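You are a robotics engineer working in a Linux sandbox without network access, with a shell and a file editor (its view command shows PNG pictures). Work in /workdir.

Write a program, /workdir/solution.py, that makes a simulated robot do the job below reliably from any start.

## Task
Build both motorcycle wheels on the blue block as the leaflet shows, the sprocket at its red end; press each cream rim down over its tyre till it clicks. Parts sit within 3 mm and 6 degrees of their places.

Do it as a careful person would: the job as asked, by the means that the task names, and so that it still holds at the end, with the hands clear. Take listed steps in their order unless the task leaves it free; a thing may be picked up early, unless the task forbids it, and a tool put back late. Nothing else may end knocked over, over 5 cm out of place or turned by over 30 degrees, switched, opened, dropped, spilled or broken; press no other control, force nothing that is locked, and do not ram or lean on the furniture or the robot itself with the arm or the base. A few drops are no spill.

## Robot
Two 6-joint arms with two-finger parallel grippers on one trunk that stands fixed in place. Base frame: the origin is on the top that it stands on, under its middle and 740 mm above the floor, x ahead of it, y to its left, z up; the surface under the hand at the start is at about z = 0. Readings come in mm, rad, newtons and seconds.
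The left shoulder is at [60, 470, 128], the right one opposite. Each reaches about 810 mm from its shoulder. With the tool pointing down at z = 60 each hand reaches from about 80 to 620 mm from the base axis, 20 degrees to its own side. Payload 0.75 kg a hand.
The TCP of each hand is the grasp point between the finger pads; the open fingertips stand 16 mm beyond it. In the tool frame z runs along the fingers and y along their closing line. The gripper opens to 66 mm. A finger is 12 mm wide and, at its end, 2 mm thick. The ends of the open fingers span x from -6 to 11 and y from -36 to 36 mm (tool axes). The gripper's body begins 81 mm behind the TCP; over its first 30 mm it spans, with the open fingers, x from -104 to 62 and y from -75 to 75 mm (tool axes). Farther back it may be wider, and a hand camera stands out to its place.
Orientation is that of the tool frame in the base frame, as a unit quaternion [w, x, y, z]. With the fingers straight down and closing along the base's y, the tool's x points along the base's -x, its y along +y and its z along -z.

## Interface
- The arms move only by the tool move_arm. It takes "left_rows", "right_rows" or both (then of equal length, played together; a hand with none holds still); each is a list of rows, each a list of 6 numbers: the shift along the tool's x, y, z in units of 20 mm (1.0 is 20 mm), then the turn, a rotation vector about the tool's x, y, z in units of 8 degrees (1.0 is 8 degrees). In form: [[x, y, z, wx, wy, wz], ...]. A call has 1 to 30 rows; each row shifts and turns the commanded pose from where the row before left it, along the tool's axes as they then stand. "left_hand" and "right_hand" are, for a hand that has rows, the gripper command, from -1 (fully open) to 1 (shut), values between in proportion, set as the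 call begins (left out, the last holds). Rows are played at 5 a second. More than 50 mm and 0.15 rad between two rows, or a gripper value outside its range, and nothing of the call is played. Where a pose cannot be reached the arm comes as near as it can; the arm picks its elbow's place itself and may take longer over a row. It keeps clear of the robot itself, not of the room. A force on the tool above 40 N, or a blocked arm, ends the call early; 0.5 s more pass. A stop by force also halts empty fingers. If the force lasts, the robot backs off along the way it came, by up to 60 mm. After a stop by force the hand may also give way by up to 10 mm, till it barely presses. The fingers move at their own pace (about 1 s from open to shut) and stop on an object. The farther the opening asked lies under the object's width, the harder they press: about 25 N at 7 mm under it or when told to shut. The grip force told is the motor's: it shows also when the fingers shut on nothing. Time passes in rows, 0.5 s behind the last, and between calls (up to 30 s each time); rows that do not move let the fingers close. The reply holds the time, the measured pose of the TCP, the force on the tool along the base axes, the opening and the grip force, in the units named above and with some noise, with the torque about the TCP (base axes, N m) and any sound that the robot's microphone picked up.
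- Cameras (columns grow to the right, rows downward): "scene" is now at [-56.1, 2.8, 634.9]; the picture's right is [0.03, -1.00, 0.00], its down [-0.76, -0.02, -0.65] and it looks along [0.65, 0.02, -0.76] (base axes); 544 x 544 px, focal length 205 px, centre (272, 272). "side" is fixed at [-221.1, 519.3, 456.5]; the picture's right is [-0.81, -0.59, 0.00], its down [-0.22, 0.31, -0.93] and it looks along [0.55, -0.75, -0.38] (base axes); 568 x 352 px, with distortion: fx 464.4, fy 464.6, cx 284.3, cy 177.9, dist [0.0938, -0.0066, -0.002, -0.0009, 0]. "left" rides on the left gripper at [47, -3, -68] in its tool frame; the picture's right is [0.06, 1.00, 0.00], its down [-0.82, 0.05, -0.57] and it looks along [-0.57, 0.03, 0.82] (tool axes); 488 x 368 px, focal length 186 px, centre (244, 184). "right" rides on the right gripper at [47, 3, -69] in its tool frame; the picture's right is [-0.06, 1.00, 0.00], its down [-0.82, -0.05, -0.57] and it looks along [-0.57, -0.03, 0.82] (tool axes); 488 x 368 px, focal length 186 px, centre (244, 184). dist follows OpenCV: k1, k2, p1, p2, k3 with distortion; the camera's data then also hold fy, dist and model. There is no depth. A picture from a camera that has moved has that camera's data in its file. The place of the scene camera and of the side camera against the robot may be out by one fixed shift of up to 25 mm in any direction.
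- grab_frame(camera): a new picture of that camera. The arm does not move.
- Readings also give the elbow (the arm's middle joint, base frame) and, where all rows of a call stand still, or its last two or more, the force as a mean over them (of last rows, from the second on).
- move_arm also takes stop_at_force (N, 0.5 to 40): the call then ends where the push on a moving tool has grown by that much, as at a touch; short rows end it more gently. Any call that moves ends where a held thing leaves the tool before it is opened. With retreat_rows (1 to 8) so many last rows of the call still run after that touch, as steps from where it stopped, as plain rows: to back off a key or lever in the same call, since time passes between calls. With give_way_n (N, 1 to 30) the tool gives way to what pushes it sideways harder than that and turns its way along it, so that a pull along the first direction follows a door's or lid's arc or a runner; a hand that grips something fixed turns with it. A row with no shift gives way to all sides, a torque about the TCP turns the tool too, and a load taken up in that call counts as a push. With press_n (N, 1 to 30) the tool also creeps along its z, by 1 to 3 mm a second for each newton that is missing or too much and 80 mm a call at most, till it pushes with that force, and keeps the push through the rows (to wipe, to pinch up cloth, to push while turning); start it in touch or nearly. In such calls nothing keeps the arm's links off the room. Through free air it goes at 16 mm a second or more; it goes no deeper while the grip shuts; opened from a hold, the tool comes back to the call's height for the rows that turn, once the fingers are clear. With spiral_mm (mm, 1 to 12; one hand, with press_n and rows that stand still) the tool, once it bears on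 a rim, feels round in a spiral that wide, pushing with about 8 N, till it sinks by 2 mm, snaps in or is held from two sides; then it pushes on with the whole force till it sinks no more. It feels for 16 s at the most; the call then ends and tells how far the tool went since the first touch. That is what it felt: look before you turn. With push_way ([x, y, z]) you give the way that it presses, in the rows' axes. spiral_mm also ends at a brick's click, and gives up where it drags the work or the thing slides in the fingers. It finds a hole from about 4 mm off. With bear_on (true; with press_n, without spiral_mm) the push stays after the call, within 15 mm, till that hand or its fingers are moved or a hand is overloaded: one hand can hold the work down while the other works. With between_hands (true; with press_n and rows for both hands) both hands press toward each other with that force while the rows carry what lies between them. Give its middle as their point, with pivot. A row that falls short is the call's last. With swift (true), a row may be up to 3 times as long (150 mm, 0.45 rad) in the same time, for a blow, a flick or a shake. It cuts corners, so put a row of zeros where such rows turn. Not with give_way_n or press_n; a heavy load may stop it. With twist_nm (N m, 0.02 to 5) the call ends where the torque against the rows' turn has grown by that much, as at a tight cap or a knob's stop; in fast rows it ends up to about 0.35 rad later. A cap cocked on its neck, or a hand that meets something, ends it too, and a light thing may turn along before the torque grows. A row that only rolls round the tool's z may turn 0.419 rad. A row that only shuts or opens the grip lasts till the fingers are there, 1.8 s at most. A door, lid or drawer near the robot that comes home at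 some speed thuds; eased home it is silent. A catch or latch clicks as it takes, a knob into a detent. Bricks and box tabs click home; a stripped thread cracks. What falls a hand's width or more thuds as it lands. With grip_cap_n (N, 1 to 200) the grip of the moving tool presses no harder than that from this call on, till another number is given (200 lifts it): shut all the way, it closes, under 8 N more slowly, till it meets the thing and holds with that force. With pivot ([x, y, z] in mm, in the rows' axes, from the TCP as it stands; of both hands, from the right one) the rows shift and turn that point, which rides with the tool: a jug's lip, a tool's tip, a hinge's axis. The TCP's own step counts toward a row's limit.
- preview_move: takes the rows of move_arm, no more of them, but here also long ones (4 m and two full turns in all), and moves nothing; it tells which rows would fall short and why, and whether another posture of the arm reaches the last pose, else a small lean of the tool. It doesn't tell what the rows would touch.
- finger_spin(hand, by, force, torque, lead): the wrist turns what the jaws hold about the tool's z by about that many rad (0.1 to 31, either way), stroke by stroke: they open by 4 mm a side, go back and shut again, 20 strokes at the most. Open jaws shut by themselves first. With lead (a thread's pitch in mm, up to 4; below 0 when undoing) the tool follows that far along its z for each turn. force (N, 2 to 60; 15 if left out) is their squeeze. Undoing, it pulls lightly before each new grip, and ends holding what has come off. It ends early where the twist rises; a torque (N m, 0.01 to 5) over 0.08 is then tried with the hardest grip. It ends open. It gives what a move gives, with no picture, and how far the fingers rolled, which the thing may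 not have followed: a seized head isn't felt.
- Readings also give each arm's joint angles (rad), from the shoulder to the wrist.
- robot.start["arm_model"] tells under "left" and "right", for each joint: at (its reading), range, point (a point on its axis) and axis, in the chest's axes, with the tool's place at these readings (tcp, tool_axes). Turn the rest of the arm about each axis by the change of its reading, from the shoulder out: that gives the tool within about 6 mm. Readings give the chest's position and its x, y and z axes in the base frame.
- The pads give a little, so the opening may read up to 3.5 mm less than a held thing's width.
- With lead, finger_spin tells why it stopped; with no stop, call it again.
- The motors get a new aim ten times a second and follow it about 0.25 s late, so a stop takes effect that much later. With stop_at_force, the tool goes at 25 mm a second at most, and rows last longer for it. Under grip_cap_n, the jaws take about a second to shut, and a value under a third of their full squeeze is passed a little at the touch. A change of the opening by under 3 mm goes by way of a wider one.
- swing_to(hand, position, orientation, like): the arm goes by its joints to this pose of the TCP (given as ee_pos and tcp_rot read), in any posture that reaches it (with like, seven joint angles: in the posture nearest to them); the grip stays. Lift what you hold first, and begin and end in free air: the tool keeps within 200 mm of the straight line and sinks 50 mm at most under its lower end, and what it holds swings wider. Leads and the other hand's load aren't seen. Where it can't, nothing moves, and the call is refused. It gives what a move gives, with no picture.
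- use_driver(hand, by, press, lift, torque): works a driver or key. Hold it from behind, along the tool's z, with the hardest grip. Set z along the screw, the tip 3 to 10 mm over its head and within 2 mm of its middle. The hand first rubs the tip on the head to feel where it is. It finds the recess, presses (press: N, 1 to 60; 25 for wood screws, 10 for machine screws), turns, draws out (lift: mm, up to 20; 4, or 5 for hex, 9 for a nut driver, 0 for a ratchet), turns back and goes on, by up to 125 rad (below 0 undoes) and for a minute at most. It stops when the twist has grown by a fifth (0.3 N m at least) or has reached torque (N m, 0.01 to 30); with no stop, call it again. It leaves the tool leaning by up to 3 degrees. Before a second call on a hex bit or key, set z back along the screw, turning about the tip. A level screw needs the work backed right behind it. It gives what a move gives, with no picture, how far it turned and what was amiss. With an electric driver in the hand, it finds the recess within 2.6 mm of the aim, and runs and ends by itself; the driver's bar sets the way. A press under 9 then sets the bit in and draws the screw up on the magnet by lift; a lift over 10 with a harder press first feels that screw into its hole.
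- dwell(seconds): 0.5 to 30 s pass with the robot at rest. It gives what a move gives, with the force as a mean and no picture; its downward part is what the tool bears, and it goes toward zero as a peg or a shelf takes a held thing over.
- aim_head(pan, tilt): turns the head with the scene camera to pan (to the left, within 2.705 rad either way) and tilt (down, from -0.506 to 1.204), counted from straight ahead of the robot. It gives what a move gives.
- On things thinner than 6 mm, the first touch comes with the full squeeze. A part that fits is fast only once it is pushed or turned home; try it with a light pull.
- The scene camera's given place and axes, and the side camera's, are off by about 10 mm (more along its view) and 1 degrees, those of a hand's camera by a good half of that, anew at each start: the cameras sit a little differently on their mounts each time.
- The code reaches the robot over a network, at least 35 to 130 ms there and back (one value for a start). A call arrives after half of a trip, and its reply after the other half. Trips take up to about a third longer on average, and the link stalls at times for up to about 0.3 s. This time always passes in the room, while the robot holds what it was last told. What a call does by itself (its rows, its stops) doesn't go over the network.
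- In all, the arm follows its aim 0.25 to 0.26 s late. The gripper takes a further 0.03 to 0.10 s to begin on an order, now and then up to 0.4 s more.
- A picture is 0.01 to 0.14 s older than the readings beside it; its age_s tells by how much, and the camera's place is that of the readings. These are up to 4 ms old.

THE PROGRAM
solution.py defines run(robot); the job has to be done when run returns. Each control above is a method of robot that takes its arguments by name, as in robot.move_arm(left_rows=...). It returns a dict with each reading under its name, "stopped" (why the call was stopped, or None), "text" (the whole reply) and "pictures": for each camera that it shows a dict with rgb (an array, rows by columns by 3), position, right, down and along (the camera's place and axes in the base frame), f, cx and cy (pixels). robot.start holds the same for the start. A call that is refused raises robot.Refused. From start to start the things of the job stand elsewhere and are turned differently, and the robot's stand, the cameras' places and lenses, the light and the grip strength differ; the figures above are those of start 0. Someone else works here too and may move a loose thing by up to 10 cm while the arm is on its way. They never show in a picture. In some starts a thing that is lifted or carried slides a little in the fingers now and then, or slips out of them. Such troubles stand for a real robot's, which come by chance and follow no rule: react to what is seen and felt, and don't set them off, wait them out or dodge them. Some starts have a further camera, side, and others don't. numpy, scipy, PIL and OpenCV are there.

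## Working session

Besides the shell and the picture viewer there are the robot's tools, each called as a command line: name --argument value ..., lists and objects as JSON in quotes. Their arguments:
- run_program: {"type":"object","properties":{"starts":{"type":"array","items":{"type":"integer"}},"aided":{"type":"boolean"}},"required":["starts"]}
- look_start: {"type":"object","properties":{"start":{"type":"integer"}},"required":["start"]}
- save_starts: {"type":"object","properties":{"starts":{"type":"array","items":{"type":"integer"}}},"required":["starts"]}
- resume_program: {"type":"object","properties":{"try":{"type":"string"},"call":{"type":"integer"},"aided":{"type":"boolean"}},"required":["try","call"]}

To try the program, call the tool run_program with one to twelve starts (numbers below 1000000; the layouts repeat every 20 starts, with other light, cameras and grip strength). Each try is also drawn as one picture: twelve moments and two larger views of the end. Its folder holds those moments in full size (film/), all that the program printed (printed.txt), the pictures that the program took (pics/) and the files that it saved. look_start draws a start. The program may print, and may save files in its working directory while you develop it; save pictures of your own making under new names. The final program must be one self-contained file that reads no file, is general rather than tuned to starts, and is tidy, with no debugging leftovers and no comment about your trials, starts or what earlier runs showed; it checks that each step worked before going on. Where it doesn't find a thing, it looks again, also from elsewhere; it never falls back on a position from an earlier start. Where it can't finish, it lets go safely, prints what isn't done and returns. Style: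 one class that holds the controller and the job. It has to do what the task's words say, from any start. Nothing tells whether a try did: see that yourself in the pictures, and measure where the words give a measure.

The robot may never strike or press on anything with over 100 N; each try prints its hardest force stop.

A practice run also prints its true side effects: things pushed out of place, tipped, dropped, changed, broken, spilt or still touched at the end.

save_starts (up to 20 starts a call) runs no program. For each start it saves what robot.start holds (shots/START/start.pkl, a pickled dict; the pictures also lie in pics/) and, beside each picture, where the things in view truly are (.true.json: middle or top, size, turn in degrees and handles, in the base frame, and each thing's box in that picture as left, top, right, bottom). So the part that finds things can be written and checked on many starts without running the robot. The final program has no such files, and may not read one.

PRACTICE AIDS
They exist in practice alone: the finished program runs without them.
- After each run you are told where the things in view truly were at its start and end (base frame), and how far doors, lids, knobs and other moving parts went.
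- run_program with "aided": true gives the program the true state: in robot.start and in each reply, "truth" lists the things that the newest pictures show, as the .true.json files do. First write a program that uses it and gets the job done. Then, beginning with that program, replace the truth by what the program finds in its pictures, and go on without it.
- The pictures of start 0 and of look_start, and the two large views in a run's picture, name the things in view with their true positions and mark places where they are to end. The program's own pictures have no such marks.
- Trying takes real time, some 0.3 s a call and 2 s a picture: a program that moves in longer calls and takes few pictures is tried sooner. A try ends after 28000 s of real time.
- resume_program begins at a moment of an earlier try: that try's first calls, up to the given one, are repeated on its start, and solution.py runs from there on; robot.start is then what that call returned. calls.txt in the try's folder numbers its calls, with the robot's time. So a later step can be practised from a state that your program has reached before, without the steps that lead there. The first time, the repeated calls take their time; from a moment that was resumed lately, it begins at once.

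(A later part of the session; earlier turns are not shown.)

```bash
cd /workdir && sed -n 620,1010p wheel.py
```

```text
    edges, large = round_edges(view, pose, *SHAPES[kind].outline[0]), SHAPES[kind].hole
    around = sample(view.masks["ground"], edges.pixels + edges.normals * (2 + 2 * edges.scale[:, None]))
    return (edges.seen.mean() >= (0.5 if large else 0.8) and around.mean() > (0.5 if large else 0.75)
            and unit(view.camera[:3, 3] - pose[:3, 3]) @ pose[:3, 2] > (0.45 if large else 0.6))


def best_fit(views, kind, place):
    """Fits a part that is seen toward that place, from several tilts. Gives its pose and its score."""
    sight = place - views[0].camera[:3, 3]
    best, ground = (None, -1.0), ground_at(place)
    for lean in [np.zeros(3), *circle(6) * 0.33]:
        centre = place + sight * (ground + (11 if lean.any() else 6) - place[2]) / sight[2]
        start = make_pose(centre, rot(lean)) @ make_pose(-UP * 6)
        pose = fit_part(views, kind, make_pose(centre - UP * 6), LOOSE, start=start)
        score = score_of(views, pose, kind)
        if score > best[1] + 0.01 and tilt_of(pose) < 42 and -4 < middle(pose)[2] < 65:
            best = (pose, score)
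        if best[1] > 0.95:
            break
    return best


def make_part(kind, pose, score, view):
    return Record(name=object(), kind=kind, pose=pose, score=score, views=[view], failures=[])


def find_parts(view):
    """The parts that a view shows, each with its kind, pose and score."""
    step, found = 2.0, []
    grid = plane_points(np.arange(-350, 230, step), np.arange(-460, 460, step), 17)
    pixels, sight = project(view, grid), view.camera[:3, 3] - grid
    seen = sample(view.free, pixels) * (unit(sight)[..., 2] > 0.55) * (sight @ view.camera[:3, 2] < -20)
    coloured = sample(view.masks["part"], pixels) * seen
    radii = np.linalg.norm(plane_points(np.arange(-22, 23) * step, np.arange(-22, 23) * step, 0), axis=2)

    def share(zone):
        total, visible = (cv2.filter2D(image, -1, zone / zone.sum()) for image in (coloured, seen))
        return total / np.maximum(visible, 0.5)

    for kind, shape in SHAPES.items():
        score = share(radii < shape.radius + 1)
        if shape.hole:
            ring = share((radii > shape.hole) & (radii < shape.radius + 1))
            score = np.maximum(score - 0.2, ring - 0.4 * share((radii < shape.hole - 3) & (radii > 7)))
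        score = cv2.GaussianBlur(score - share(np.abs(radii - shape.radius - 8) < 4), (0, 0), 1)
        for place in grid[(score == ndimage.maximum_filter(score, 11)) & (score > (0.22 if shape.hole else 0.55))]:
            pose, worth = best_fit([view], kind, place)
            if worth > 0.62 and has_colour(view, pose, kind) and stands_out(view, pose, kind):
                found.append(make_part(kind, pose, worth, view))
    return distinct(found)


def slope_field(view):
    """The picture's slope with its angle doubled, so that its sign doesn't count. Steep slopes are of length 1."""
    down, right = np.gradient(cv2.GaussianBlur(np.log(view.rgb + 12), (0, 0), 0.8), axis=(0, 1))
    field = np.dstack([(right ** 2 - down ** 2).sum(2), (2 * right * down).sum(2)])
    return cv2.GaussianBlur(field * (view.free / ((right ** 2 + down ** 2).sum(2) + 0.005))[..., None], (0, 0), 0.8)


def sweep(view, field, kind, centres, rotation):
    """For each centre, how well the edges and the colour suit a part that lies there turned like this."""
    shape, pose = SHAPES[kind], make_pose(centres.mean(0), rotation) @ make_pose(-UP * 6)
    eye = apply(inverse(pose), view.camera[:3, 3])
    loops = [np.stack(round_outline(eye, *loop), 1)[::1 + int(loop[0][0][0] / 7)] for loop in shape.outline + shape.details[:1]]
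    points, radial = np.vstack(loops).transpose(1, 0, 2)
    along = unit(np.einsum("nij,nj->ni", pixel_rates(view, apply(pose, points)), np.cross(UP, radial) @ rotation.T))
    across = -np.c_[along[:, 0] ** 2 - along[:, 1] ** 2, 2 * along[:, 0] * along[:, 1]]
    face = circle(8) * shape.face[0] + UP * shape.face[1]
    edges, faces = (project(view, centres[:, None] + (model - UP * 6) @ rotation.T) for model in (points, face))
    return (sample(field, edges) * across).sum(2).mean(1) + 0.3 * sample(view.masks["part"], faces).mean(1)


def seek_parts(view, kind):
    """Tries all heights and tilts, for parts of a kind that lie on or against other things."""
    leans = np.vstack([np.zeros(3), circle(6) * 0.3, circle(12) * 0.6, circle(16) * 0.9, circle(18) * 1.2])
    field, ticks, guesses, shape = slope_field(view), np.arange(-14, 15, 2.5), [], SHAPES[kind]
    for x, y, _ in plane_points(np.arange(-330, 180, 30), np.arange(-450, 451, 30), 0).reshape(-1, 3):
        centres = np.vstack([plane_points(x + ticks, y + ticks, z).reshape(-1, 3) for z in range(8, 70, 7)])
        centres = centres[unit(view.camera[:3, 3] - centres)[:, 2] > 0.75]
        if len(centres):
            ring = project(view, centres[:, None] + circle(8) * 0.8 * shape.face[0])
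            centres = centres[sample(view.masks["part"] * view.free, ring).mean(1) > 0.2]
        for rotation in map(rot, leans) if len(centres) else ():
            fitting = centres[centres[:, 2] > shape.radius * np.hypot(*rotation[:2, 2]) - 4]
            if len(fitting) and unit(view.camera[:3, 3] - fitting.mean(0)) @ rotation[:, 2] > 0.4:
                worth = sweep(view, field, kind, fitting, rotation)
                guesses.append((worth.max(), make_pose(fitting[worth.argmax()], rotation) @ make_pose(-UP * 6)))
    tried, found = [], []
    for worth, start in sorted(guesses, key=lambda guess: -guess[0]):
        if worth > 0.5 and len(tried) < 40 and sum(aside(view, start, middle(other)) < 10 for other in tried) < 5:
            tried.append(start)
            pose = fit_part([view], kind, start, LOOSE, (2.9, 2.9, 2.5, 2, 1.5, 1.5))
            score = score_of([view], pose, kind)
            if score > 0.65 and has_colour(view, pose, kind):
                found.append(make_part(kind, pose, score, view))
    return found


def confirm(part, views):
    """Whether all the views that show the part's place, two at least, agree on it. It takes their pose."""
    views = [view for view in views if agreement(view, part.pose, part.kind)[1] > 0.6 and nearness(view, part.pose) < 280
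             and unit(view.camera[:3, 3] - part.pose[:3, 3]) @ part.pose[:3, 2] > 0.35]
    if len(views) < 2:
        return False
    pose, score = joint_fit(views, part.kind, part.pose)
    if score < 0.72 or min(agreement(view, pose, part.kind)[0] for view in views) < 0.6:
        return False
    part.pose, part.score, part.views = pose, score, views
    return True


def distinct(parts):
    """Of parts that claim the same place, the best one."""
    kept = []
    for part in sorted(parts, key=lambda part: -part.score - 0.01 * SHAPES[part.kind].radius):
        if all(aside(part.views[0], part.pose, middle(other.pose)) > 20 for other in kept):
            kept.append(part)
    return kept


def near_fit(view, kind, expected, spread):
    """The pose and score of a part that is about where it is expected."""
    poses = [fit_part([view], kind, expected, spread, reaches) for reaches in ((2.5, 2, 1.5, 1.5), (5, 3, 2.5, 1.5, 1.5))]
    return max(((pose, score_of([view], pose, kind)) for pose in poses), key=lambda fit: fit[1])


def joint_fit(views, kind, start):
    """The pose near the start that suits all the views, and its score."""
    pose = fit_part(views, kind, make_pose(middle(start) - UP * 6), LOOSE, (3, 2.5, 1.5, 1.5), start)
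    return pose, score_of(views, pose, kind)


def with_view(part, view):
    return [old for old in part.views[-4:] if old.tracked and view.tracked] + [view]


def refine(part, view, seen):
    """Adds a view to what is known of a part; older views count only while they agree with it."""
    views, alone = with_view(part, view), score_of([view], seen, part.kind)
    pose, score = max((joint_fit(views, part.kind, start) for start in (seen, part.pose)), key=lambda fit: fit[1])
    if min(score, score_of([view], pose, part.kind)) > 0.75 * alone and aside(view, seen, middle(pose)) < nearness(view, seen) / 130:
        part.pose, part.views = pose, views
    elif aside(view, seen, middle(part.pose)) > 5 or nearness(view, seen) < max(150, 0.8 * nearness(views[0], seen)):
        part.pose, part.views = seen, [view]
    part.score = max(part.score, alone)


def is_gone(part, view):
    """Whether the view shows the part's place well, and the part is not there."""
    sight = view.camera[:3, 3] - part.pose[:3, 3]
    return (np.linalg.norm(sight) < 280 and unit(sight)[2] > 0.7 and agreement(view, part.pose, part.kind)[1] > 0.9
            and near_fit(view, part.kind, part.pose, NEAR)[1] < 0.6 and best_fit([view], part.kind, middle(part.pose))[1] < 0.55)


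# ---------------------------------------------------------------------------------- free room

POLE = make_pose([25, 0, 0], rot([0, -0.17, 0]))  # of the scene camera, in the base frame


def solid(pose, top, half=(0, 0), radius=0.0):
    """All that lies under a level rectangle, which is widened by the radius."""
    return Record(into=inverse(pose), top=top, half=half, radius=radius)


def part_solid(part):
    return solid(part.pose, SHAPES[part.kind].height, radius=SHAPES[part.kind].radius)


def leaflet_solid(pose, margin, half):
    return solid(pose @ make_pose(rotation=rot([0, -LEAFLET_TILT, 0])), margin, (400, half + margin))


def lowered(solids, depth):
    return [Record(**dict(vars(thing), top=thing.top - depth)) for thing in solids]


def gaps(points, solids):
    """Each point's distance from the nearest solid."""
    nearest = np.inf
    for thing in solids:
        local = apply(thing.into, points)
        aside = np.linalg.norm(np.maximum(np.abs(local[..., :2]) - thing.half, 0), axis=-1) - thing.radius
        nearest = np.minimum(nearest, np.maximum(aside, local[..., 2] - thing.top))
    return nearest


def passes_pole(chain, angles):
    """Whether the forearm is clear of the camera's pole."""
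    elbow, wrist = joints_of(chain, angles)[2][[2, 4]]
    return gaps(np.linspace(elbow, wrist, 20), [solid(POLE, 700)]).min() > 62


@cache
def gripper_points(opening):
    """Points on the fingers, the camera and the gripper's body, and the room that each one needs."""
    points = []
    for back in (0, 3, 6, 10, 15, 21, 28, 36, 45, 55, 66, 80):
        for side in (1, -1):
            corners = finger_corners(opening, side, back)
            for share in np.linspace(0, 1, 2 + back // 20, endpoint=False):
                points.append(corners + share * (np.roll(corners, 1, axis=0) - corners))
    points.append(plane_points(np.linspace(25, 75, 5), np.linspace(-25, 25, 5), -52).reshape(-1, 3))
    body = plane_points(np.linspace(-104, 62, 12), np.linspace(-75, 75, 11), -81)
    points += [body.reshape(-1, 3), np.vstack([body[0], body[-1], body[:, 0], body[:, -1]]) - UP * 40]
    points = np.vstack(points)
    return points, 1.0 + 0.08 * (TIP[2] - points[:, 2])


def room(tool, opening, solids):
    """How much more room than it needs the gripper has at that pose."""
    points, needed = gripper_points(opening)
    return (gaps(apply(tool, points), solids) - needed).min()

# ---------------------------------------------------------------------------------- the robot

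class WheelBuilder:
    """Controls both arms and does the job."""

    def __init__(self, robot):
        self.robot = robot
        self.reading = robot.start
        self.block, self.block_doubt = make_pose([*BLOCK_AT, 0]), np.diag([0.3, 0.3, 0.003]) ** 2
        self.leaflet = leaflet_solid(make_pose([LEAFLET_X, 0, 0]), 22, 2 * LEAFLET_HALF)
        self.parts, self.setbacks = [], []
        self.stacks = {pin: [] for pin in PINS}
        self.clicks, self.clicked = 0, set()
        self.arms = {hand: self.make_arm(hand, 3 + 18 * i) for i, hand in enumerate(HANDS)}
        # What the filter estimates: the board's x, y and heading in the base frame, then for each
        # arm its joints' offsets, their sag, an offset of the tool and offsets that hold only nearby.
        sag = [-0.0105, 0.005, 0.0105]
        self.state = np.r_[0, 0, 0, 2 * ([0] * 6 + sag + [0] * 9)]
        self.covariance = np.diag(np.r_[30, 30, 0.05, 2 * ([0.02] * 3 + [0.035] * 3 + [0.005] * 3
                                                           + [1.0] * 3 + [0] * 6)] ** 2)

    def make_arm(self, hand, first):
        model, chest = self.reading["arm_model"][hand], np.array(self.reading["chest position"])
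        axes = Rotation.from_matrix(np.transpose(model["tool_axes"])).as_matrix()
        chain = Record(zero=np.array(model["at"])[JOINTS], limits=np.array(model["range"])[JOINTS],
                       points=np.array(model["point"])[JOINTS] + chest, axes=unit(np.array(model["axis"])[JOINTS]),
                       tool=make_pose(model["tcp"] + chest, axes))
        arm = Record(name=hand, side=HANDS[hand], chain=chain, first=first, mat_colour=None,
                     parked=False, load=None, held=None)
        self.read_angles(arm)
        arm.command = arm.angles
        arm.mount = inverse(forward(chain, arm.angles)[0]) @ given_camera(self.reading["pictures"][hand])
        return arm

    # ------------------------------------------------------------------ where the hands are

    def read_angles(self, arm):
        """The motors' angles, made finer by the tool's reading."""
        angles = np.array(self.reading[arm.name + "_joint angles"])[JOINTS]
        w, x, y, z = self.reading[arm.name + "_tcp_rot"]
        read = make_pose(self.reading[arm.name + "_ee_pos"], Rotation.from_quat([x, y, z, w]).as_matrix())
        tool, jacobian = forward(arm.chain, angles)
        weights = 1 / np.array([0.05] * 3 + [7e-4] * 3)
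        rows = np.vstack([jacobian * weights[:, None], np.eye(6) / 6e-4])
        arm.angles = angles + np.linalg.lstsq(rows, np.r_[difference(read, tool) * weights, [0] * 6], rcond=None)[0]

    def board_pose(self, state=None):
        return level_pose(*(self.state if state is None else state)[:3])

    def joint_errors(self, arm, angles, state):
        own = state[arm.first:arm.first + 18]
        errors = own[:6] + own[12:]
        errors[[1, 2, 4]] += own[6:9] * forward(arm.chain, angles)[1][2, [1, 2, 4]] / 500
        return errors

    def tool_pose(self, arm, angles=None, state=None):
        """Where the tool truly is at these motor angles, in the board frame."""
        angles = arm.angles if angles is None else angles
        state = self.state if state is None else state
        tool = forward(arm.chain, angles + self.joint_errors(arm, angles, state))[0]
        return inverse(self.board_pose(state)) @ tool @ make_pose(state[arm.first + 9:arm.first + 12])

    def angles_for(self, arm, pose, near=None):
        """The motor angles that put the tool at a pose of the board frame, or None."""
        pose = self.board_pose() @ pose @ make_pose(-self.state[arm.first + 9:arm.first + 12])
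        if np.linalg.norm((pose[:3, 3] - pose[:3, 2] * 180 - arm.chain.points[0])[:2]) > 640:
            return None
        angles = backward(arm.chain, pose, self.posture_for(arm, pose) if near is None else near)
        if angles is None:
            return None
        angles = angles - self.joint_errors(arm, angles - self.joint_errors(arm, angles, self.state), self.state)
        if near is None:
            angles[5] = (angles[5] + np.pi) % (2 * np.pi) - np.pi
        inside = (angles > arm.chain.limits[:, 0] + 0.08).all() and (angles < arm.chain.limits[:, 1] - 0.08).all()
        return angles if inside and angles[2] > 0.25 and passes_pole(arm.chain, angles) else None

    def posture_for(self, arm, pose):
        """Rough joint angles, with the elbow up, from which a pose of the base frame is sought."""
        chain = arm.chain
        headings = [np.arctan2(*(p[:3, 3] - chain.points[0])[1::-1]) for p in (pose, chain.tool)]
        angles = np.array([chain.zero[0] + (headings[0] - headings[1]) * chain.axes[0, 2], 0.4, 1.4, 0, 1.3, 0])
        tool, jacobian = forward(chain, angles)
        angles[5] = difference(pose, tool)[3:] @ jacobian[3:, 5]
        return angles

    def tip(self, arm):
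        return apply(self.tool_pose(arm), TIP)

    def distance(self, arm, place):
        """How far out from the arm's shoulder a place lies."""
        return np.linalg.norm((apply(self.board_pose(), place) - arm.chain.points[0])[:2])

    def width(self, arm):
        return self.reading[arm.name + "_grip_width"]

    # ------------------------------------------------------------------ moving

    def play(self, arm, path, rest=1, touching=False, **options):
        """Commands the joint angles of the path, row by row. False if the call was stopped.

        The command cannot be read, so it is inferred from how the joints follow it.
        """
        before, previous, rows = arm.angles, forward(arm.chain, arm.command)[0], []
        for angles in path:
            pose = forward(arm.chain, angles)[0]
            rows += rows_between(previous, pose)
            previous = pose
        rows += [[0.0] * 6] * rest
        for first in range(0, len(rows), 30):
            self.reading = self.robot.move_arm(**{arm.name + "_rows": rows[first:first + 30]}, **options)
            self.clicks += any(sound in str(self.reading.get("heard")) for sound in ("snap", "click"))
            if self.reading["stopped"]:
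                break
        for other in self.arms.values():
            self.read_angles(other)
        arm.parked = False
        if self.reading["stopped"]:
            arm.command = arm.angles
            return False
        lead, moved = (path[-1] if len(path) else arm.command) - arm.angles, arm.angles - before
        if not touching:
            likely = np.where(np.abs(moved) > 0.0012 + 0.06 * PLAY, np.sign(moved) * PLAY,
                              np.clip(lead, -PLAY - SCATTER, PLAY + SCATTER))
            lead += (likely - lead) * (1.0 if np.abs(likely - lead).max() > 0.03 else 0.65)
        arm.command = arm.angles + lead
        return True

    def route(self, arm, pose, speed=30.0, begin=None):
        """The joint angles along a straight line to the pose, or None if it is out of reach."""
        goal = self.angles_for(arm, pose)
        if goal is None:
            return None
        begin = arm.angles if begin is None else begin
        start, path = self.tool_pose(arm, begin), []
        count = int(max(np.linalg.norm(pose[:3, 3] - start[:3, 3]) / speed, np.abs(goal - begin).sum() / 0.2,
                        np.abs(goal - begin).max() / 0.11, np.linalg.norm(difference(pose, start)[3:]) / 0.11)) + 1
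        for share in np.arange(1, count + 1) / count:
            angles = begin + (goal - begin) * share
            on_line = make_pose(start[:3, 3] + (pose[:3, 3] - start[:3, 3]) * share, self.tool_pose(arm, angles)[:3, :3])
            straight = self.angles_for(arm, on_line, angles)
            path.append(angles if straight is None else straight)

    def follow(self, arm, path):
        """Moves through the joint angles, each joint led by its dead band. False if it was stopped."""
        if path is None:
            return False
        ways = np.clip(np.diff(path, axis=0, prepend=[arm.angles]) / 0.002, -1, 1)
        path = path + ways * PLAY * 0.9
        if np.abs(path[0] - arm.command).max() > 0.03:
            path = np.vstack([arm.angles + ways[0] * PLAY * 0.9, path])
        return self.play(arm, path, rest=2)

    def travel(self, arm, pose, speed=30.0):
        return self.follow(arm, self.route(arm, pose, speed))

    def jacobian(self, arm, point):
        """How a point of the tool frame moves with the joints, in the board frame."""
        jacobian = np.kron(np.eye(2), self.board_pose()[:3, :3].T) @ forward(arm.chain, arm.angles)[1]
        jacobian[:3] += np.cross(jacobian[3:].T, self.tool_pose(arm)[:3, :3] @ point).T
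        return jacobian

    def nudge(self, arm, pose, point=TIP, push=None):
        """One small step that brings a point of the tool frame to where it is in the pose.

        Joints that would add more scatter than they gain are left alone. With push, the point
        also bears down with so many newtons.
        """
        jacobian, weights = self.jacobian(arm, point), np.array([1, 1, 0.5, 30, 30, 15])
        rows, error = jacobian * weights[:, None], self.miss(arm, pose, point) * weights
        lead = np.clip(arm.command - arm.angles, -PLAY, PLAY)
        best = (np.inf, None)
        for choice in range(64):
            used = (choice >> np.arange(6)) & 1 > 0
            step = np.zeros(6)
            step[used] = np.linalg.solve(rows[:, used].T @ rows[:, used] + 100 * np.eye(used.sum()), rows[:, used].T @ error)
            crossing = np.abs(np.sign(step) * PLAY - lead) * used
            doubt = np.linalg.norm(rows, axis=0) * (0.07 * crossing + 0.45 * SCATTER * used + 0.06 * np.abs(step))
```

```bash
cd /workdir && sed -n 1010,1380p wheel.py
```

```text
            doubt = np.linalg.norm(rows, axis=0) * (0.07 * crossing + 0.45 * SCATTER * used + 0.06 * np.abs(step))
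            cost = np.sum((error - rows @ step) ** 2) + np.sum(doubt ** 2)
            if cost < best[0]:
                best = (cost, step)
        step = best[1]
        lead = np.where(step != 0, np.sign(step) * PLAY, 0.7 * lead) - (push or 0) * jacobian[2] / STIFFNESS
        return self.play(arm, [arm.angles + step + lead], touching=push is not None)

    def miss(self, arm, pose, point=TIP):
        return difference(pose @ make_pose(point), self.tool_pose(arm) @ make_pose(point))

    def settle(self, arm, pose, within, point=TIP, height=1.2, tries=12):
        """Nudges until the point is that near to its place sideways and in height."""
        for count in range(tries):
            miss, patience = self.miss(arm, pose, point), 1 + max(0, count - 4) * 0.1
            if max(np.hypot(*miss[:2]) / within, abs(miss[2]) / height, np.linalg.norm(miss[3:]) / 0.03) < patience:
                return True
            if not self.nudge(arm, pose, point):
                return False
        return np.linalg.norm(self.miss(arm, pose, point)[:3]) < 2 * (within + height)

    def lower(self, arm, pose, point, force):
        """Feels its way down to the pose with at most that force. Gives the height that is left."""
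        push = 0.0
        for _ in range(30):
            left = -self.miss(arm, pose, point)[2]
            if left < 0.6 or push > force:
                break
            step = min(left, 2.5)
            if not self.nudge(arm, shifted(pose, UP * (left - step)), point, push):
                break
            gain = left + self.miss(arm, pose, point)[2]
            push = max(0.0, push + (force / 4 if gain < 0.3 * step else 0.4 * (step - gain) - 0.3))
        return -self.miss(arm, pose, point)[2]

    def set_opening(self, arm, opening, rows=6):
        """Moves the fingers while the joints are at ease, so that the tool does not creep."""
        grip = {arm.name + "_hand": float(np.clip(1 - 2 * opening / OPEN, -1, 1))}
        self.play(arm, [arm.angles], rest=rows - 1, touching=True, **grip)

    def rise(self, arm, height=TRAVEL_Z):
        lack = height - self.tip(arm)[2]
        return lack < 4 or self.travel(arm, shifted(self.tool_pose(arm), UP * lack))

    def go_over(self, arm, pose):
        """Goes to a pose at the height of travel or over it, round what stands tall in the way."""
        if not self.rise(arm):
            return False
        pose = raised(pose, TRAVEL_Z)
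        path, tall = self.route(arm, pose), self.tall_things()
        if path is not None and min(room(self.tool_pose(arm, angles), OPEN, tall) for angles in path) < -3:
            middle_way = apply(inverse(self.board_pose()), [230, arm.side * 170, TRAVEL_Z + 15])
            if not all(self.travel(arm, tool_at(middle_way, turned[:3, :3])) for turned in (self.tool_pose(arm), pose)):
                return False
            path = self.route(arm, pose)
        return self.follow(arm, path)

    def park(self, arm):
        if not arm.parked:
            self.go_over(arm, inverse(self.board_pose()) @ tool_at([250, arm.side * 400, 210], pointing_down(0)))
            arm.parked = True

    def take_over(self, arm):
        """Clears the other arm out of this one's way."""
        for other in self.arms.values():
            if other is not arm:
                self.park(other)

    # ------------------------------------------------------------------ looking

    def find_board(self):
        """Finds the board roughly with the scene camera."""
        for aim in (None, (0.0, 1.0), (0.5, 0.9), (-0.5, 0.9)):
            if aim:
                self.robot.aim_head(pan=aim[0], tilt=aim[1])
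            picture = self.robot.grab_frame(camera="scene")["pictures"]["scene"]
            place = locate_box(make_view(picture, given_camera(picture)), "mat", BOARD_HALF, MAT_Z, range(-30, 31, 2))
            if place is not None:
                self.state[:3] = place
                self.forget(slice(0, 3), [25, 25, 0.04])
                return True
        return False

    def forget(self, states, spread):
        self.covariance[states, :] = self.covariance[:, states] = 0
        self.covariance[states, states] = np.diag(np.square(spread))

    def calibrate_camera(self, arm, pictures):
        """Finds how the camera sits on the hand from the open fingers, which all pictures share."""
        brightest = dict(pictures[0], rgb=np.max([picture["rgb"] for picture in pictures], axis=0))
        view = make_view(brightest, arm.mount, make_view(pictures[0], arm.mount).mat_colour)
        pose, matched = max((fit_fingers(view, level) for level in (-0.5, -0.8, -0.2)), key=lambda fit: fit[1])
        if matched < 50:
            return False
        arm.mount = inverse(pose) @ arm.mount
        return True

    def look(self, arm, loaded=False):
        return self.place_view(arm, self.robot.grab_frame(camera=arm.name)["pictures"][arm.name], arm.angles, loaded)

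    def place_view(self, arm, picture, angles, loaded=False):
        """Places a hand's picture against the board and learns the arm's errors from it."""
        def camera(state):
            return self.tool_pose(arm, angles, state) @ arm.mount

        nearby = slice(arm.first + 12, arm.first + 18)
        self.forget(nearby, np.array([1.5, 1.5, 2, 5, 3, 2]) * (4e-3 if loaded else 1e-3))
        self.covariance[:3, :3] += np.diag([0.5, 0.5, 0.002]) ** 2
        expected = camera(self.state)
        view = make_view(picture, expected, arm.mat_colour)
        arm.mat_colour = view.mat_colour
        mask_fingers(view, expected @ inverse(arm.mount), self.width(arm))
        rates = np.zeros((6, len(self.state)))
        for i in (0, 1, 2, *range(arm.first, arm.first + 18)):
            rates[:, i] = difference(camera(self.state + 1e-4 * np.eye(len(self.state))[i]), expected) / 1e-4
        spread = rates @ self.covariance @ rates.T
        lost = np.trace(spread[:3, :3]) > (100 if loaded else 25)
        fit = fit_board(view, self.block, spread + np.diag([3] * 3 + [0.01] * 3) ** 2, lost)
        view.tracked = fit is not None
        if view.tracked:
            seen, before = inverse(fit.pose) @ expected, self.state.copy()
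            before[nearby] = 0
            gain = self.covariance @ rates.T @ np.linalg.inv(spread + np.linalg.inv(fit.information + 1e-6 * np.eye(6)))
            for _ in range(3):
                self.state = before + gain @ (difference(seen, camera(self.state)) + rates @ (self.state - before))
            self.covariance -= gain @ rates @ self.covariance
            self.covariance = (self.covariance + self.covariance.T) / 2
        view.camera = camera(self.state)
        view.tool = view.camera @ inverse(arm.mount)
        if view.tracked:
            self.track_block(view)
        return view

    def track_block(self, view):
        """Follows the block, which lies loose on the mat."""
        def fit_from(pose):
            fit = fit_pose([view], pose, pose[:3, 3], [4, 4, 0.01, 1e-4, 1e-4, 0.05],
                           [(find_block_edges, reach) for reach in (12, 6, 3, 1.5, 1.5)])
            return fit, (np.abs(fit.errors) < 0.8).sum() * covers_block(view, fit.pose)

        fit, matched = fit_from(self.block)
        if matched < 28 and not covers_block(view, self.block):
            heading = np.degrees(rotvec(self.block[:3, :3])[2])
            place = locate_box(view, "block", BLOCK_HALF, BLOCK_Z - 4, heading + np.arange(-60, 61, 5))
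            if place is not None:
                fit, matched = fit_from(level_pose(*place))
        change = difference(fit.pose, self.block)[LEVEL]
        noise = 4 * np.linalg.inv(fit.information[np.ix_(LEVEL, LEVEL)] + np.diag([0.01, 0.01, 10])) + np.diag([0.4, 0.4, 0.004]) ** 2
        moved = change @ np.linalg.solve(self.block_doubt + noise, change) > 14
        if matched < (60 if moved else 28):
            return
        if moved:
            self.block_doubt = self.block_doubt + 9 * np.outer(change, change) + np.diag([1, 1, 0.01]) ** 2
        gain = self.block_doubt @ np.linalg.inv(self.block_doubt + noise)
        x, y, turn = gain @ change
        self.block = make_pose(self.block[:3, 3] + [x, y, 0], rot([0, 0, turn]) @ self.block[:3, :3])
        self.block_doubt = self.block_doubt - gain @ self.block_doubt

    def survey_poses(self, arm, places, height=175):
        """Poses from which a hand's camera sees what lies around these places of its side."""
        shoulder = apply(inverse(self.board_pose()), arm.chain.points[0])
        for x, y in places:
            pose = tool_at([x, arm.side * y, height], rot([0, 0.17, 0]) @ pointing_down(0))
            for _ in range(10):
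                angles = self.angles_for(arm, pose)
                if angles is not None and angles[2] > 0.5:
                    if room(pose, OPEN, self.tall_things()) > 0:
                        yield pose
                    break
                pose = shifted(pose, unit(shoulder - pose[:3, 3]) * 15)

    def first_survey(self, arm, places):
        """Takes the pictures that calibrate the arm and returns them as views."""
        self.set_opening(arm, OPEN, 2)
        shots = []
        for pose in self.survey_poses(arm, places):
            if self.go_over(arm, pose):
                shots.append((self.robot.grab_frame(camera=arm.name)["pictures"][arm.name], arm.angles))
        if not shots or not self.calibrate_camera(arm, [picture for picture, _ in shots]):
            return []
        return [self.place_view(arm, *shot) for shot in shots]


    # ------------------------------------------------------------------ what lies where

    def pin(self, name, height=0.0):
        return apply(self.block, [0, PINS[name], height])

    def seat(self, pin, kind):
        return make_pose(self.pin(pin, SEATS[kind]))

    def tall_things(self):
        """The leaflet, the camera's pole and the arms' own bases."""
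        base = inverse(self.board_pose())
        return [self.leaflet, solid(base @ POLE, 700, radius=42)] + [
                solid(base @ make_pose(arm.chain.points[0] * [1, 1, 0]), 200, radius=66) for arm in self.arms.values()]

    def fixtures(self):
        """What stands on the mat and the table, but for the loose parts."""
        things = [solid(make_pose([x, y, 0]), HOLDER_Z, RAIL_HALF) for x, y in RAILS]
        for x, y, radius in PEGS:
            things += [solid(make_pose([x, y, 0]), HOLDER_Z, radius=radius), solid(make_pose([x, y, 0]), STUD_Z, radius=2.5)]
        return things + [solid(self.block, BLOCK_Z, np.add(BLOCK_HALF, 0.7))] + self.tall_things()

    def obstacles(self, ignored=None):
        """All solids but for one part, or one pin with its stack."""
        things = [solid(np.eye(4), 0, (2000, 2000)), solid(np.eye(4), MAT_Z, BOARD_HALF)] + self.fixtures()
        for pin, stack in self.stacks.items():
            if pin != ignored:
                things.append(solid(make_pose(self.pin(pin)), PIN_Z, radius=2.5))
                things += [solid(self.seat(pin, kind), SHAPES[kind].height, radius=SHAPES[kind].radius) for kind in stack]
        return things + [part_solid(part) for part in self.parts if part is not ignored]

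    def pins_for(self, kind):
        """The pins that still lack a part of this kind."""
        return [pin for pin, stack in self.stacks.items() if kind in WHEELS[pin] and kind not in stack]

    def is_seated(self, view, kind, pin, felt):
        """Whether the view shows the part level and centred on the pin. It is stricter if that was not felt."""
        seat = self.seat(pin, kind)
        pose, score = near_fit(view, kind, seat, [2, 2, 0.3, 0.1, 0.1, 0.1])
        return (np.linalg.norm(pose[:3, 3] - seat[:3, 3]) < 2 and score > 0.6 and has_colour(view, pose, kind)
                and tilt_of(pose) * SHAPES[kind].radius < (200 if felt else 130))

    def is_loose(self, view, found):
        """Whether something that was found is a part that is still wanted, and no piece of a stack."""
        for pin, stack in self.stacks.items():
            if any(aside(view, found.pose, middle(self.seat(pin, kind))) < 18 for kind in stack):
                lowest = SEATS[found.kind] + 6 if found.kind in stack else max(SEATS[stack[-1]], SEATS[found.kind] - 2)
                if found.pose[2, 3] < lowest or nearness(view, found.pose) > 230:
                    return False
        taken = [solid(self.block, BLOCK_Z, BLOCK_HALF), *self.tall_things()]
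        return bool(self.pins_for(found.kind)) and gaps(middle(found.pose), taken) > 0

    def note_parts(self, view):
        """Brings the list of loose parts up to date with a view."""
        def outdone(part, found):
            views = with_view(part, view)
            return is_gone(part, view) or joint_fit(views, found.kind, found.pose)[1] > joint_fit(views, part.kind, part.pose)[1]

        confirmed = []
        for found in find_parts(view):
            if not self.is_loose(view, found):
                continue
            known = [part for part in self.parts if aside(view, found.pose, middle(part.pose)) < 20]
            same = [part for part in known if part.kind == found.kind]
            if same:
                fits = (found.pose, found.score), near_fit(view, found.kind, same[0].pose, NEAR)
                refine(same[0], view, max(fits, key=lambda fit: fit[1])[0])
                confirmed.append(same[0])
            elif all(outdone(part, found) for part in known):
                self.parts = [part for part in self.parts if part not in known] + [found]
                confirmed.append(found)
        self.parts = [part for part in self.parts if part in confirmed or self.pins_for(part.kind) and not is_gone(part, view)]

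    # ------------------------------------------------------------------ planning

    def best_pose(self, arm, options, openings, solids, run_up=0):
        """Of the options (each a cost and a pose of the tool), the best that has room and is in reach, as is its run-up."""
        for option in options:
            option.cost += 0.25 * self.posture_for(arm, self.board_pose() @ option.pose)[5] ** 2
        best = None
        for option in sorted(options, key=lambda option: option.cost):
            if best and option.cost >= best.cost:
                break
            angles = self.angles_for(arm, raised(option.pose @ make_pose(-UP * run_up), TRAVEL_Z + 3))
            spare = 0 if angles is None or angles[2] < 0.4 else min(room(option.pose, opening, solids) for opening in openings)
            if spare > 0 and all(self.angles_for(arm, pose) is not None for pose in (option.pose, raised(option.pose, TRAVEL_Z))):
                option.cost += 0.5 * max(0, 3 - spare) ** 2 + np.interp(angles[2], (0.4, 0.6, 1), (8, 1, 0))
                best = option if best is None or option.cost < best.cost else best
        return best

    def headings(self, arm, steady):
        """Headings for the tool, each with a cost for turning away from the present one."""
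        now = np.arctan2(*-self.tool_pose(arm)[1::-1, 0])
        return [(steady * abs(turn), now + turn) for turn in np.radians(np.arange(-180, 180, 10))]

    def plan_grasp(self, arm, part, steady=0.0):
        """The best grip on a loose part; grips like those that have failed on it count as worse."""
        width, opening, height = GRIPS[part.kind]
        sunk = max(0, ground_at(part.pose[:3, 3]) - part.pose[2, 3]) if tilt_of(part.pose) < 4 else 0
        upright, solids = turn_onto(UP, part.pose[:3, 2]), lowered(self.obstacles(part), sunk)
        for leans, price in (((0,), 0), ((0.2, -0.2), 2), ((0.4, -0.4), 4)):
            options = []
            for cost, heading in self.headings(arm, steady):
                for lean in leans:
                    rotation = upright @ pointing_down(heading) @ rot([0, lean, 0])
                    tried = sum(1 + 2 * (by is arm) + 3 * (rotation[:, 1] @ pose[:3, 1]) ** 4 for by, pose in part.failures)
                    for higher in (0, 1.5) if part.kind != "rim" else (0,):
                        up = height + higher + 3 * abs(lean)
                        options.append(Record(cost=price + cost + tried + higher, height=up,
                                              pose=tool_at(apply(part.pose, UP * up), rotation)))
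            grasp = self.best_pose(arm, options, (width, opening), solids, RUN_UP)
            if grasp:
                return grasp
        return None

    def plan_setting(self, arm, kind, held, place, solids, steady=0.3):
        """The best pose of the tool that has the held part level with its underside at the place."""
        options = [Record(cost=cost, place=place, pose=carrying(pointing_down(heading), held, place))
                   for cost, heading in self.headings(arm, steady)]
        return self.best_pose(arm, options, GRIPS[kind][:2], lowered(solids, 2.5))

    def plan_rest(self, arm, takers):
        """A free, flat place to put the load down where these hands can all take it."""
        radius, things = SHAPES[arm.load].radius, self.fixtures() + [part_solid(part) for part in self.parts]
        places, tip = [], self.tip(arm)
        for place in plane_points(np.arange(-230, 111, 10.0), np.arange(-200, 201, 10.0), 0).reshape(-1, 3):
            place[2], beyond = ground_at(place), (np.abs(place[:2]) - BOARD_HALF).max()
            free = gaps(place + UP * 2 + circle(16) * (radius + 6), things).min()
            if free > 0.5 and gaps(place + UP * 2, things) > radius - 2 and not 4 - radius < beyond < radius + 8:
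                reach = max(self.distance(other, place) for other in (arm, *takers))
                way = np.linalg.norm(place - tip)
                places.append((max(reach, 520) - 3 * min(free, 6) + 10 * (beyond > 0) + 0.05 * way, place))
        for _, place in sorted(places, key=lambda option: option[0])[:40]:
            plan = self.plan_setting(arm, arm.load, arm.held, place, self.obstacles())
            if plan and all(self.plan_grasp(other, make_part(arm.load, make_pose(place), 1, None)) for other in takers):
                return plan
        return None

    def plan_mounting(self, arm, kind, held, pin, steady):
        """The tool's pose with the part on the pin, or None. A pin that is far is left to the nearer hand."""
        nearest = min(self.distance(other, self.pin(pin)) for other in self.arms.values())
        if self.distance(arm, self.pin(pin)) > max(540, nearest + 3):
            return None
        return self.plan_setting(arm, kind, held, self.pin(pin, SEATS[kind]), self.obstacles(pin), steady)

    def plan_job(self, kind):
        """The cheapest choice of part, hand and pin, or None. A part that lies on the block comes first."""
        best = None
        for part in self.parts:
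            for arm in self.arms.values():
                grasp = self.plan_grasp(arm, part) if part.kind == kind else None
                for pin in self.pins_for(kind) if grasp else ():
                    setting = self.plan_mounting(arm, kind, inverse(grasp.pose) @ part.pose, pin, 0)
                    cost = grasp.cost + (setting.cost if setting else 10) + 5 * (1 - part.score) + 0.5 * arm.parked
                    cost -= 30 * (middle(part.pose)[2] > BLOCK_Z + 2)
                    if best is None or cost < best.cost:
                        best = Record(cost=cost, arm=arm, part=part, pin=pin, grasp=grasp)
        return best

    def poses_over(self, arm, place):
        """Poses from which a hand's camera sees a place from different sides."""
        for wanted in (-1.0, 1.0, 0.0):
            options = [Record(cost=3 * abs(heading - wanted), pose=tool_at([*place[:2], 115], pointing_down(heading)))
                       for heading in np.arange(-3, 3, 0.25)]
            plan = self.best_pose(arm, options, (OPEN,), self.tall_things())
            if plan:
                yield plan.pose

    def search_poses(self, kind):
        """Hands and poses to look from: where a part is likely to be, then ever more widely."""
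        likely = self.setbacks[-1:] + [middle(part.pose) for part in self.parts if part.kind == kind]
        for place in likely:
            arm = min(self.arms.values(), key=lambda arm: self.distance(arm, place) * (1.15 if arm.parked else 1))
            yield from ((arm, pose) for pose in self.poses_over(arm, place))
        for places in (SURVEY, WIDE_SURVEY):
            for arm in sorted(self.arms.values(), key=lambda arm: arm.parked):
                yield from ((arm, pose) for pose in self.survey_poses(arm, places))

    def are_known(self, kind):
        return sum(part.kind == kind for part in self.parts) >= len(self.pins_for(kind))

    def search(self, kind):
        """Looks about until all parts of this kind are known and it has a plan for one."""
        views, guesses = [], []
        for arm, pose in self.search_poses(kind):
            self.take_over(arm)
            if not self.go_over(arm, pose):
                continue
            views.append(self.look(arm))
```

```bash
cd /workdir && sed -n 1380,1760p wheel.py
```

```text
            views.append(self.look(arm))
            self.note_parts(views[-1])
            if not self.are_known(kind):
                guesses += seek_parts(views[-1], kind)
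                for part in distinct([guess for guess in guesses if confirm(guess, views[-3:])]):
                    if self.is_loose(part.views[0], part) and all(
                            np.linalg.norm(middle(part.pose) - middle(other.pose)) > 12 for other in self.parts):
                        self.parts.append(part)
            plan = self.are_known(kind) and self.plan_job(kind)
            if plan:
                return plan
        return self.plan_job(kind)

    # ------------------------------------------------------------------ picking up

    def drawn_back(self, pose, distance):
        """The pose drawn back along the fingers by that far, and farther if they need it to open."""
        solids = self.obstacles()
        while distance < 90 and room(pose @ make_pose(-UP * distance), OPEN, solids) < 0:
            distance += 3
        return pose @ make_pose(-UP * distance)

    def sight_part(self, arm, part):
        """Measures a part anew from near. False if it is not where it was."""
        view = self.look(arm)
        pose, score = near_fit(view, part.kind, part.pose, NEAR)
        if score < 0.7:
            pose, score = max((pose, score), best_fit([view], part.kind, middle(part.pose)), key=lambda fit: fit[1])
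        if score < 0.5 or aside(view, pose, middle(part.pose)) > 8:
            return False
        refine(part, view, pose)
        return True

    def approach(self, arm, part, grasp):
        """Brings the open fingers just over a part, looking on the way. Gives the grip, or None."""
        for _ in range(3):
            hover = self.drawn_back(grasp.pose, RUN_UP)
            if not (self.go_over(arm, hover) and self.travel(arm, hover)):
                return None
            self.note_parts(self.look(arm))
            grasp = self.plan_grasp(arm, part, 1.0) if part in self.parts else None
            if grasp is None:
                return None
            if np.abs(self.miss(arm, self.drawn_back(grasp.pose, RUN_UP)) / np.repeat([15, 0.4], 3)).max() < 1:
                near = self.drawn_back(grasp.pose, SHAPES[part.kind].height - grasp.height + 9)
                return self.plan_grasp(arm, part, 6.0) if self.travel(arm, near, 15) and self.sight_part(arm, part) else None
        return None

    def pick(self, arm, part, grasp):
        """Takes a loose part into the hand and lifts it."""
        self.take_over(arm)
        grasp = self.approach(arm, part, grasp)
        if grasp is None:
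            return False
        self.set_opening(arm, GRIPS[part.kind][1], 3)
        above = SHAPES[part.kind].height - grasp.height + 5
        if not self.settle(arm, grasp.pose @ make_pose(-UP * above), 0.7):
            return False
        if not (all(self.nudge(arm, grasp.pose @ make_pose(-UP * above * share)) for share in (0.6, 0.3))
                and self.sight_part(arm, part)
                and self.settle(arm, tool_at(apply(part.pose, UP * grasp.height), grasp.pose[:3, :3]), 0.8, height=0.7)):
            return False
        self.set_opening(arm, 0, 7)
        part.views = []
        if not -4 < self.width(arm) - GRIPS[part.kind][0] < 4:
            return False
        view = self.look(arm, True)
        pose = near_fit(view, part.kind, part.pose, [1.5, 1.5, 0.2, 0.02, 0.02, 0.02])[0]
        arm.load, arm.held = part.kind, inverse(view.tool) @ pose
        self.parts.remove(part)
        return self.travel(arm, shifted(self.tool_pose(arm), UP * 12), 3) and self.holds(arm)

    def holds(self, arm):
        return arm.load is not None and -5 < self.width(arm) - GRIPS[arm.load][0] < 4

    def check_load(self, arm):
        """Measures how the part lies in the fingers. Gives the view, or None if it is not as it should be."""
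        if not self.holds(arm):
            return None
        view = self.look(arm)
        expected = view.tool @ arm.held
        pose, score = near_fit(view, arm.load, expected, [1.5, 1.5, 0.3, 0.03, 0.03, 0.03])
        for turn in (0, -0.25, 0.25) if score < 0.85 else ():
            start = view.tool @ make_pose(TIP, rot([0, turn, 0])) @ make_pose(-TIP) @ arm.held
            slid = fit_part([view], arm.load, expected, [3, 3, 3, 0.15, 0.15, 0.15], start=start)
            if score_of([view], slid, arm.load) > score + 0.08:
                pose, score = slid, score_of([view], slid, arm.load)
        if score < 0.45:
            return None
        arm.held = inverse(view.tool) @ pose
        return view

    # ------------------------------------------------------------------ carrying

    def load_height(self, arm):
        return (self.tool_pose(arm) @ arm.held)[2, 3]

    def ways(self, arm, goal):
        """Ways for the load as lists of places, first those that are short and least over the block."""
        start, half = apply(self.tool_pose(arm), arm.held[:3, 3]), np.add(BLOCK_HALF, SHAPES[arm.load].radius)
        x, y = half + 12
        around = apply(self.block, [[0, y, 0], [0, -y, 0]] + [[side, end, 0] for side in (x, -x) for end in (y, -y, *PINS.values())])
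        ways = [[*stops, goal] for count in range(3) for stops in permutations(around, count)]

        def cost(way):
            legs = np.array([np.linspace(a, b, 30) for a, b in zip([start, *way], way)])
            over = (np.abs(apply(inverse(self.block), legs)[..., :2]) < half).all(2).mean(1)
            high = np.array(way)[:, 2] > CARRY_Z
            return np.linalg.norm((legs[:, -1] - legs[:, 0])[:, :2], axis=1) @ (1 + high + 10 * over) + 30 * len(way)

        return sorted(ways, key=cost)[:6]

    def plan_leg(self, arm, start, rotation, place, solids):
        """Two poses of the tool, over the start and over the place, between which the load passes low but clear."""
        radius = SHAPES[arm.load].radius
        underside = apply(arm.held, np.vstack([circle(16) * radius, circle(8) * radius / 2, [0, 0, 0]]))
        for height in np.arange(max(CARRY_Z, place[2]), 100, 7):
            ends = (shifted(start, UP * max(0, height - apply(start, arm.held[:3, 3])[2])),
                    carrying(rotation, arm.held, [*place[:2], height]))
            begin = self.angles_for(arm, ends[0])
            path = None if begin is None else self.route(arm, ends[1], begin=begin)
            if path is None:
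                return None
            tools = (self.tool_pose(arm, angles) for angles in (begin, *path))
            if all(gaps(apply(tool, underside), solids).min() > 11 and room(tool, GRIPS[arm.load][0], solids) > 0 for tool in tools):
                return ends
        return None

    def carry(self, arm, pose):
        """Takes the load to a pose of the tool or over it, so that it would fall but little and on free ground."""
        solids = self.obstacles()
        for way in self.ways(arm, apply(pose, arm.held[:3, 3])):
            stops = [self.tool_pose(arm)]
            for place in way:
                stops += self.plan_leg(arm, stops[-1], pose[:3, :3], place, solids) or [None]
                if stops[-1] is None:
                    break
            else:
                return all(self.travel(arm, stop) and self.holds(arm) for before, stop in zip(stops, stops[1:])
                           if not np.allclose(stop, before, atol=0.01))
        return self.go_over(arm, pose)

    # ------------------------------------------------------------------ putting down

    def let_go(self, arm):
        """Opens the fingers, draws them off the part and looks back at it."""
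        self.set_opening(arm, GRIPS[arm.load][1] if arm.load else min(OPEN, self.width(arm) + 11))
        arm.load = None
        self.travel(arm, self.tool_pose(arm) @ make_pose(-UP * 14), 3)
        self.rise(arm, max(self.tip(arm)[2] + 16, 70))
        self.set_opening(arm, OPEN, 4)
        return self.look(arm)

    def put_down(self, arm):
        """Sets the load on a free place, to be gripped anew by either hand if that can be."""
        plan = self.plan_rest(arm, self.arms.values()) or self.plan_rest(arm, ())
        if not (plan and self.carry(arm, plan.pose)):
            return False
        self.check_load(arm)
        pose = carrying(plan.pose[:3, :3], arm.held, plan.place)
        if not (self.holds(arm) and self.travel(arm, shifted(pose, UP * 7), 10)):
            return False
        self.lower(arm, shifted(pose, -UP), arm.held[:3, 3], 2.0)
        self.note_parts(self.let_go(arm))
        return True

    def bring_over(self, arm, pin):
        """Carries the load to just over the pin. Gives the tool's rotation there, or None."""
        for attempt in range(4):
            plan = self.plan_mounting(arm, arm.load, arm.held, pin, 3 if attempt else 1)
            if plan is None:
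                return None
            pose = shifted(plan.pose, UP * (PIN_Z + 8 - SEATS[arm.load]))
            if attempt and np.abs(self.miss(arm, pose)[[0, 1, 3, 4]] / [8, 8, 0.15, 0.15]).max() < 1:
                return plan.pose[:3, :3] if self.travel(arm, pose, 10) else None
            view = self.check_load(arm) if self.carry(arm, shifted(pose, UP * 5)) else None
            if view is None or not covers_block(view, self.block):
                return None
        return None

    def thread(self, arm, rotation, pin):
        """Centres the load over the pin and slides it down to its seat. False if it won't go on."""
        def at(height):
            return carrying(rotation, arm.held, self.pin(pin, height) + offset)

        entry, clicks = SEATS["core"] + SHAPES["core"].height if arm.load == "tyre" else PIN_Z, self.clicks
        for offset in (np.zeros(3), np.zeros(3), *(circle(6)[[0, 3, 1, 4, 2, 5]] * 1.5) @ rotation.T * [1, 1, 0]):
            centred = (self.settle(arm, at(entry + 2.5), 0.7, arm.held[:3, 3]) and self.check_load(arm)
                       and self.settle(arm, at(entry + 2), 0.45, arm.held[:3, 3]))
            entered = centred and self.lower(arm, at(entry - 4), arm.held[:3, 3], 4.0) < 1.5
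            if entered and self.push_home(arm) or self.clicks > clicks:
                return True
            self.block_doubt += np.diag([0.5, 0.5, 0.005]) ** 2
            lifted = shifted(self.tool_pose(arm), UP * (entry + 8 - self.load_height(arm)))
            if not (self.holds(arm) and self.travel(arm, lifted, 3) and self.check_load(arm)
                    and abs(self.miss(arm, at(entry))[3:]).max() < 0.3):
                return False
        return False

    def push_home(self, arm):
        """Slides the load down to its seat. False if it sticks."""
        height = SEATS[arm.load]
        if self.holds(arm) and self.load_height(arm) > height + 6:
            self.travel(arm, shifted(self.tool_pose(arm), UP * (height + 3.5 - self.load_height(arm))), 3)
        seat = shifted(self.tool_pose(arm), UP * (height - self.load_height(arm)))
        self.block_doubt += np.diag([0.3, 0.3, 0.003]) ** 2
        return any(self.holds(arm) and self.lower(arm, shifted(seat, -UP), arm.held[:3, 3], force) < 2.8 for force in (3, 8))

    def press(self, arm, point, clicks):
        """Bears down ever harder on the rim under the fingers until it has clicked."""
        pose = self.tool_pose(arm)
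        for force in (4, 7, 10, 14, 18, 22, 26):
            if self.clicks > clicks or not self.nudge(arm, pose, point, force):
                break
        self.nudge(arm, self.tool_pose(arm), point, 0)
        return self.clicks > clicks

    def mount(self, arm, pin):
        """Puts the load on the pin and lets it go there. False if it does not sit there in the end."""
        kind, clicks = arm.load, self.clicks
        rotation = self.bring_over(arm, pin)
        home = rotation is not None and self.thread(arm, rotation, pin)
        if home and kind == "rim":
            self.press(arm, arm.held[:3, 3], clicks)
        if not home and (self.holds(arm) or np.linalg.norm((self.tip(arm) - self.pin(pin))[:2]) > 40):
            return False
        view = self.let_go(arm)
        if not self.is_seated(view, kind, pin, home):
            view = self.look_at_pin(arm, pin)
            if not (view and self.is_seated(view, kind, pin, home)):
                return False
        self.stacks[pin].append(kind)
        if kind == "rim" and self.clicks > clicks:
            self.clicked.add(pin)
        return True

    def over_pin(self, arm, pin, height, opening):
        """The best pose that has the empty fingers over the pin at that height, or None."""
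        options = [Record(cost=cost, pose=tool_at(self.pin(pin, height), pointing_down(heading)))
                   for cost, heading in self.headings(arm, 0.3)]
        plan = self.best_pose(arm, options, (opening,), self.obstacles(pin))
        return plan and plan.pose

    def look_at_pin(self, arm, pin):
        pose = self.over_pin(arm, pin, TRAVEL_Z, OPEN)
        return self.look(arm) if pose is not None and self.go_over(arm, pose) else None

    def click_rim(self, pin):
        """Presses with shut fingers on the hub of a rim that lies on its wheel but has not clicked."""
        top = SEATS["rim"] + SHAPES["rim"].height
        for arm in sorted(self.arms.values(), key=lambda arm: arm.parked) * 2:
            if pin in self.clicked or self.over_pin(arm, pin, top, 0) is None:
                continue
            self.take_over(arm)
            self.look_at_pin(arm, pin)
            self.set_opening(arm, 0)
            pose, clicks = self.over_pin(arm, pin, top, 0), self.clicks
            if self.travel(arm, shifted(pose, UP * 8), 10) and self.settle(arm, shifted(pose, UP * 5), 0.8):
                self.lower(arm, shifted(pose, -UP * 2), TIP, 4.0)
                if self.press(arm, TIP, clicks):
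                    self.clicked.add(pin)
            self.rise(arm)
            self.set_opening(arm, OPEN)

    # ------------------------------------------------------------------ the job

    def get_ready(self, places):
        """Finds the board, calibrates both arms on it from these places, and notes the leaflet and the parts."""
        for arm in self.arms.values():
            self.park(arm)
        if not self.find_board():
            return False
        views = []
        for arm in self.arms.values():
            self.take_over(arm)
            tracked = [view for view in self.first_survey(arm, places) if view.tracked]
            if len(tracked) < 2:
                return False
            views += tracked
        leaflet = fit_leaflet(views)
        if leaflet is not None:
            self.leaflet = leaflet_solid(leaflet, 12, LEAFLET_HALF)
        for view in views:
            self.note_parts(view)
        return True

    def recover(self, arm):
        """Empties the hand after a setback, and looks at what lies around it."""
        put = any(self.holds(arm) and self.put_down(arm) for _ in range(3))
        self.setbacks.append(self.tip(arm))
        if self.holds(arm):
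            self.lower(arm, shifted(self.tool_pose(arm), -UP * self.load_height(arm)), arm.held[:3, 3], 2.0)
        if self.width(arm) < OPEN - 2 or self.tip(arm)[2] < 65:
            self.note_parts(self.let_go(arm))
        if not put and self.rise(arm, 150):
            self.note_parts(self.look(arm))

    def do_step(self, kind):
        """Does one step of the leaflet."""
        for _ in range(ATTEMPTS):
            plan = self.are_known(kind) and self.plan_job(kind) or self.search(kind)
            if plan is None:
                return False
            if not self.pick(plan.arm, plan.part, plan.grasp):
                plan.part.failures.append((plan.arm, plan.grasp.pose))
                self.recover(plan.arm)
            elif not self.mount(plan.arm, plan.pin):
                self.recover(plan.arm)
            elif kind == "rim" and plan.pin not in self.clicked:
                self.click_rim(plan.pin)
            if not self.pins_for(kind):
                return True
        return False

    def assemble(self):
        """Does the leaflet's steps in their order, as far as they work."""
        if not any(self.get_ready(np.add(SURVEY, shift)) for shift in ((0, 0), (-20, -50), (-20, 40))):
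            print("The hands could not be calibrated on the board.")
            return
        for kind in SEATS:
            if not self.do_step(kind):
                return

    def build(self):
        """Does the job, clears the hands away and tells what is left undone."""
        try:
            self.assemble()
        except self.robot.Refused as refusal:
            print(f"The robot refused a call: {refusal}")
        for arm in self.arms.values():
            if arm.load:
                self.recover(arm)
            self.park(arm)
        undone = [f"the {kind} is not on the {pin} pin" for kind in SEATS for pin in self.pins_for(kind)]
        undone += [f"the {pin} rim has not clicked" for pin in PINS if pin not in self.clicked]
        print("Not done: " + "; ".join(undone) + "." if undone else "Both wheels are built and have clicked.")


def run(robot):
    WheelBuilder(robot).build()
```

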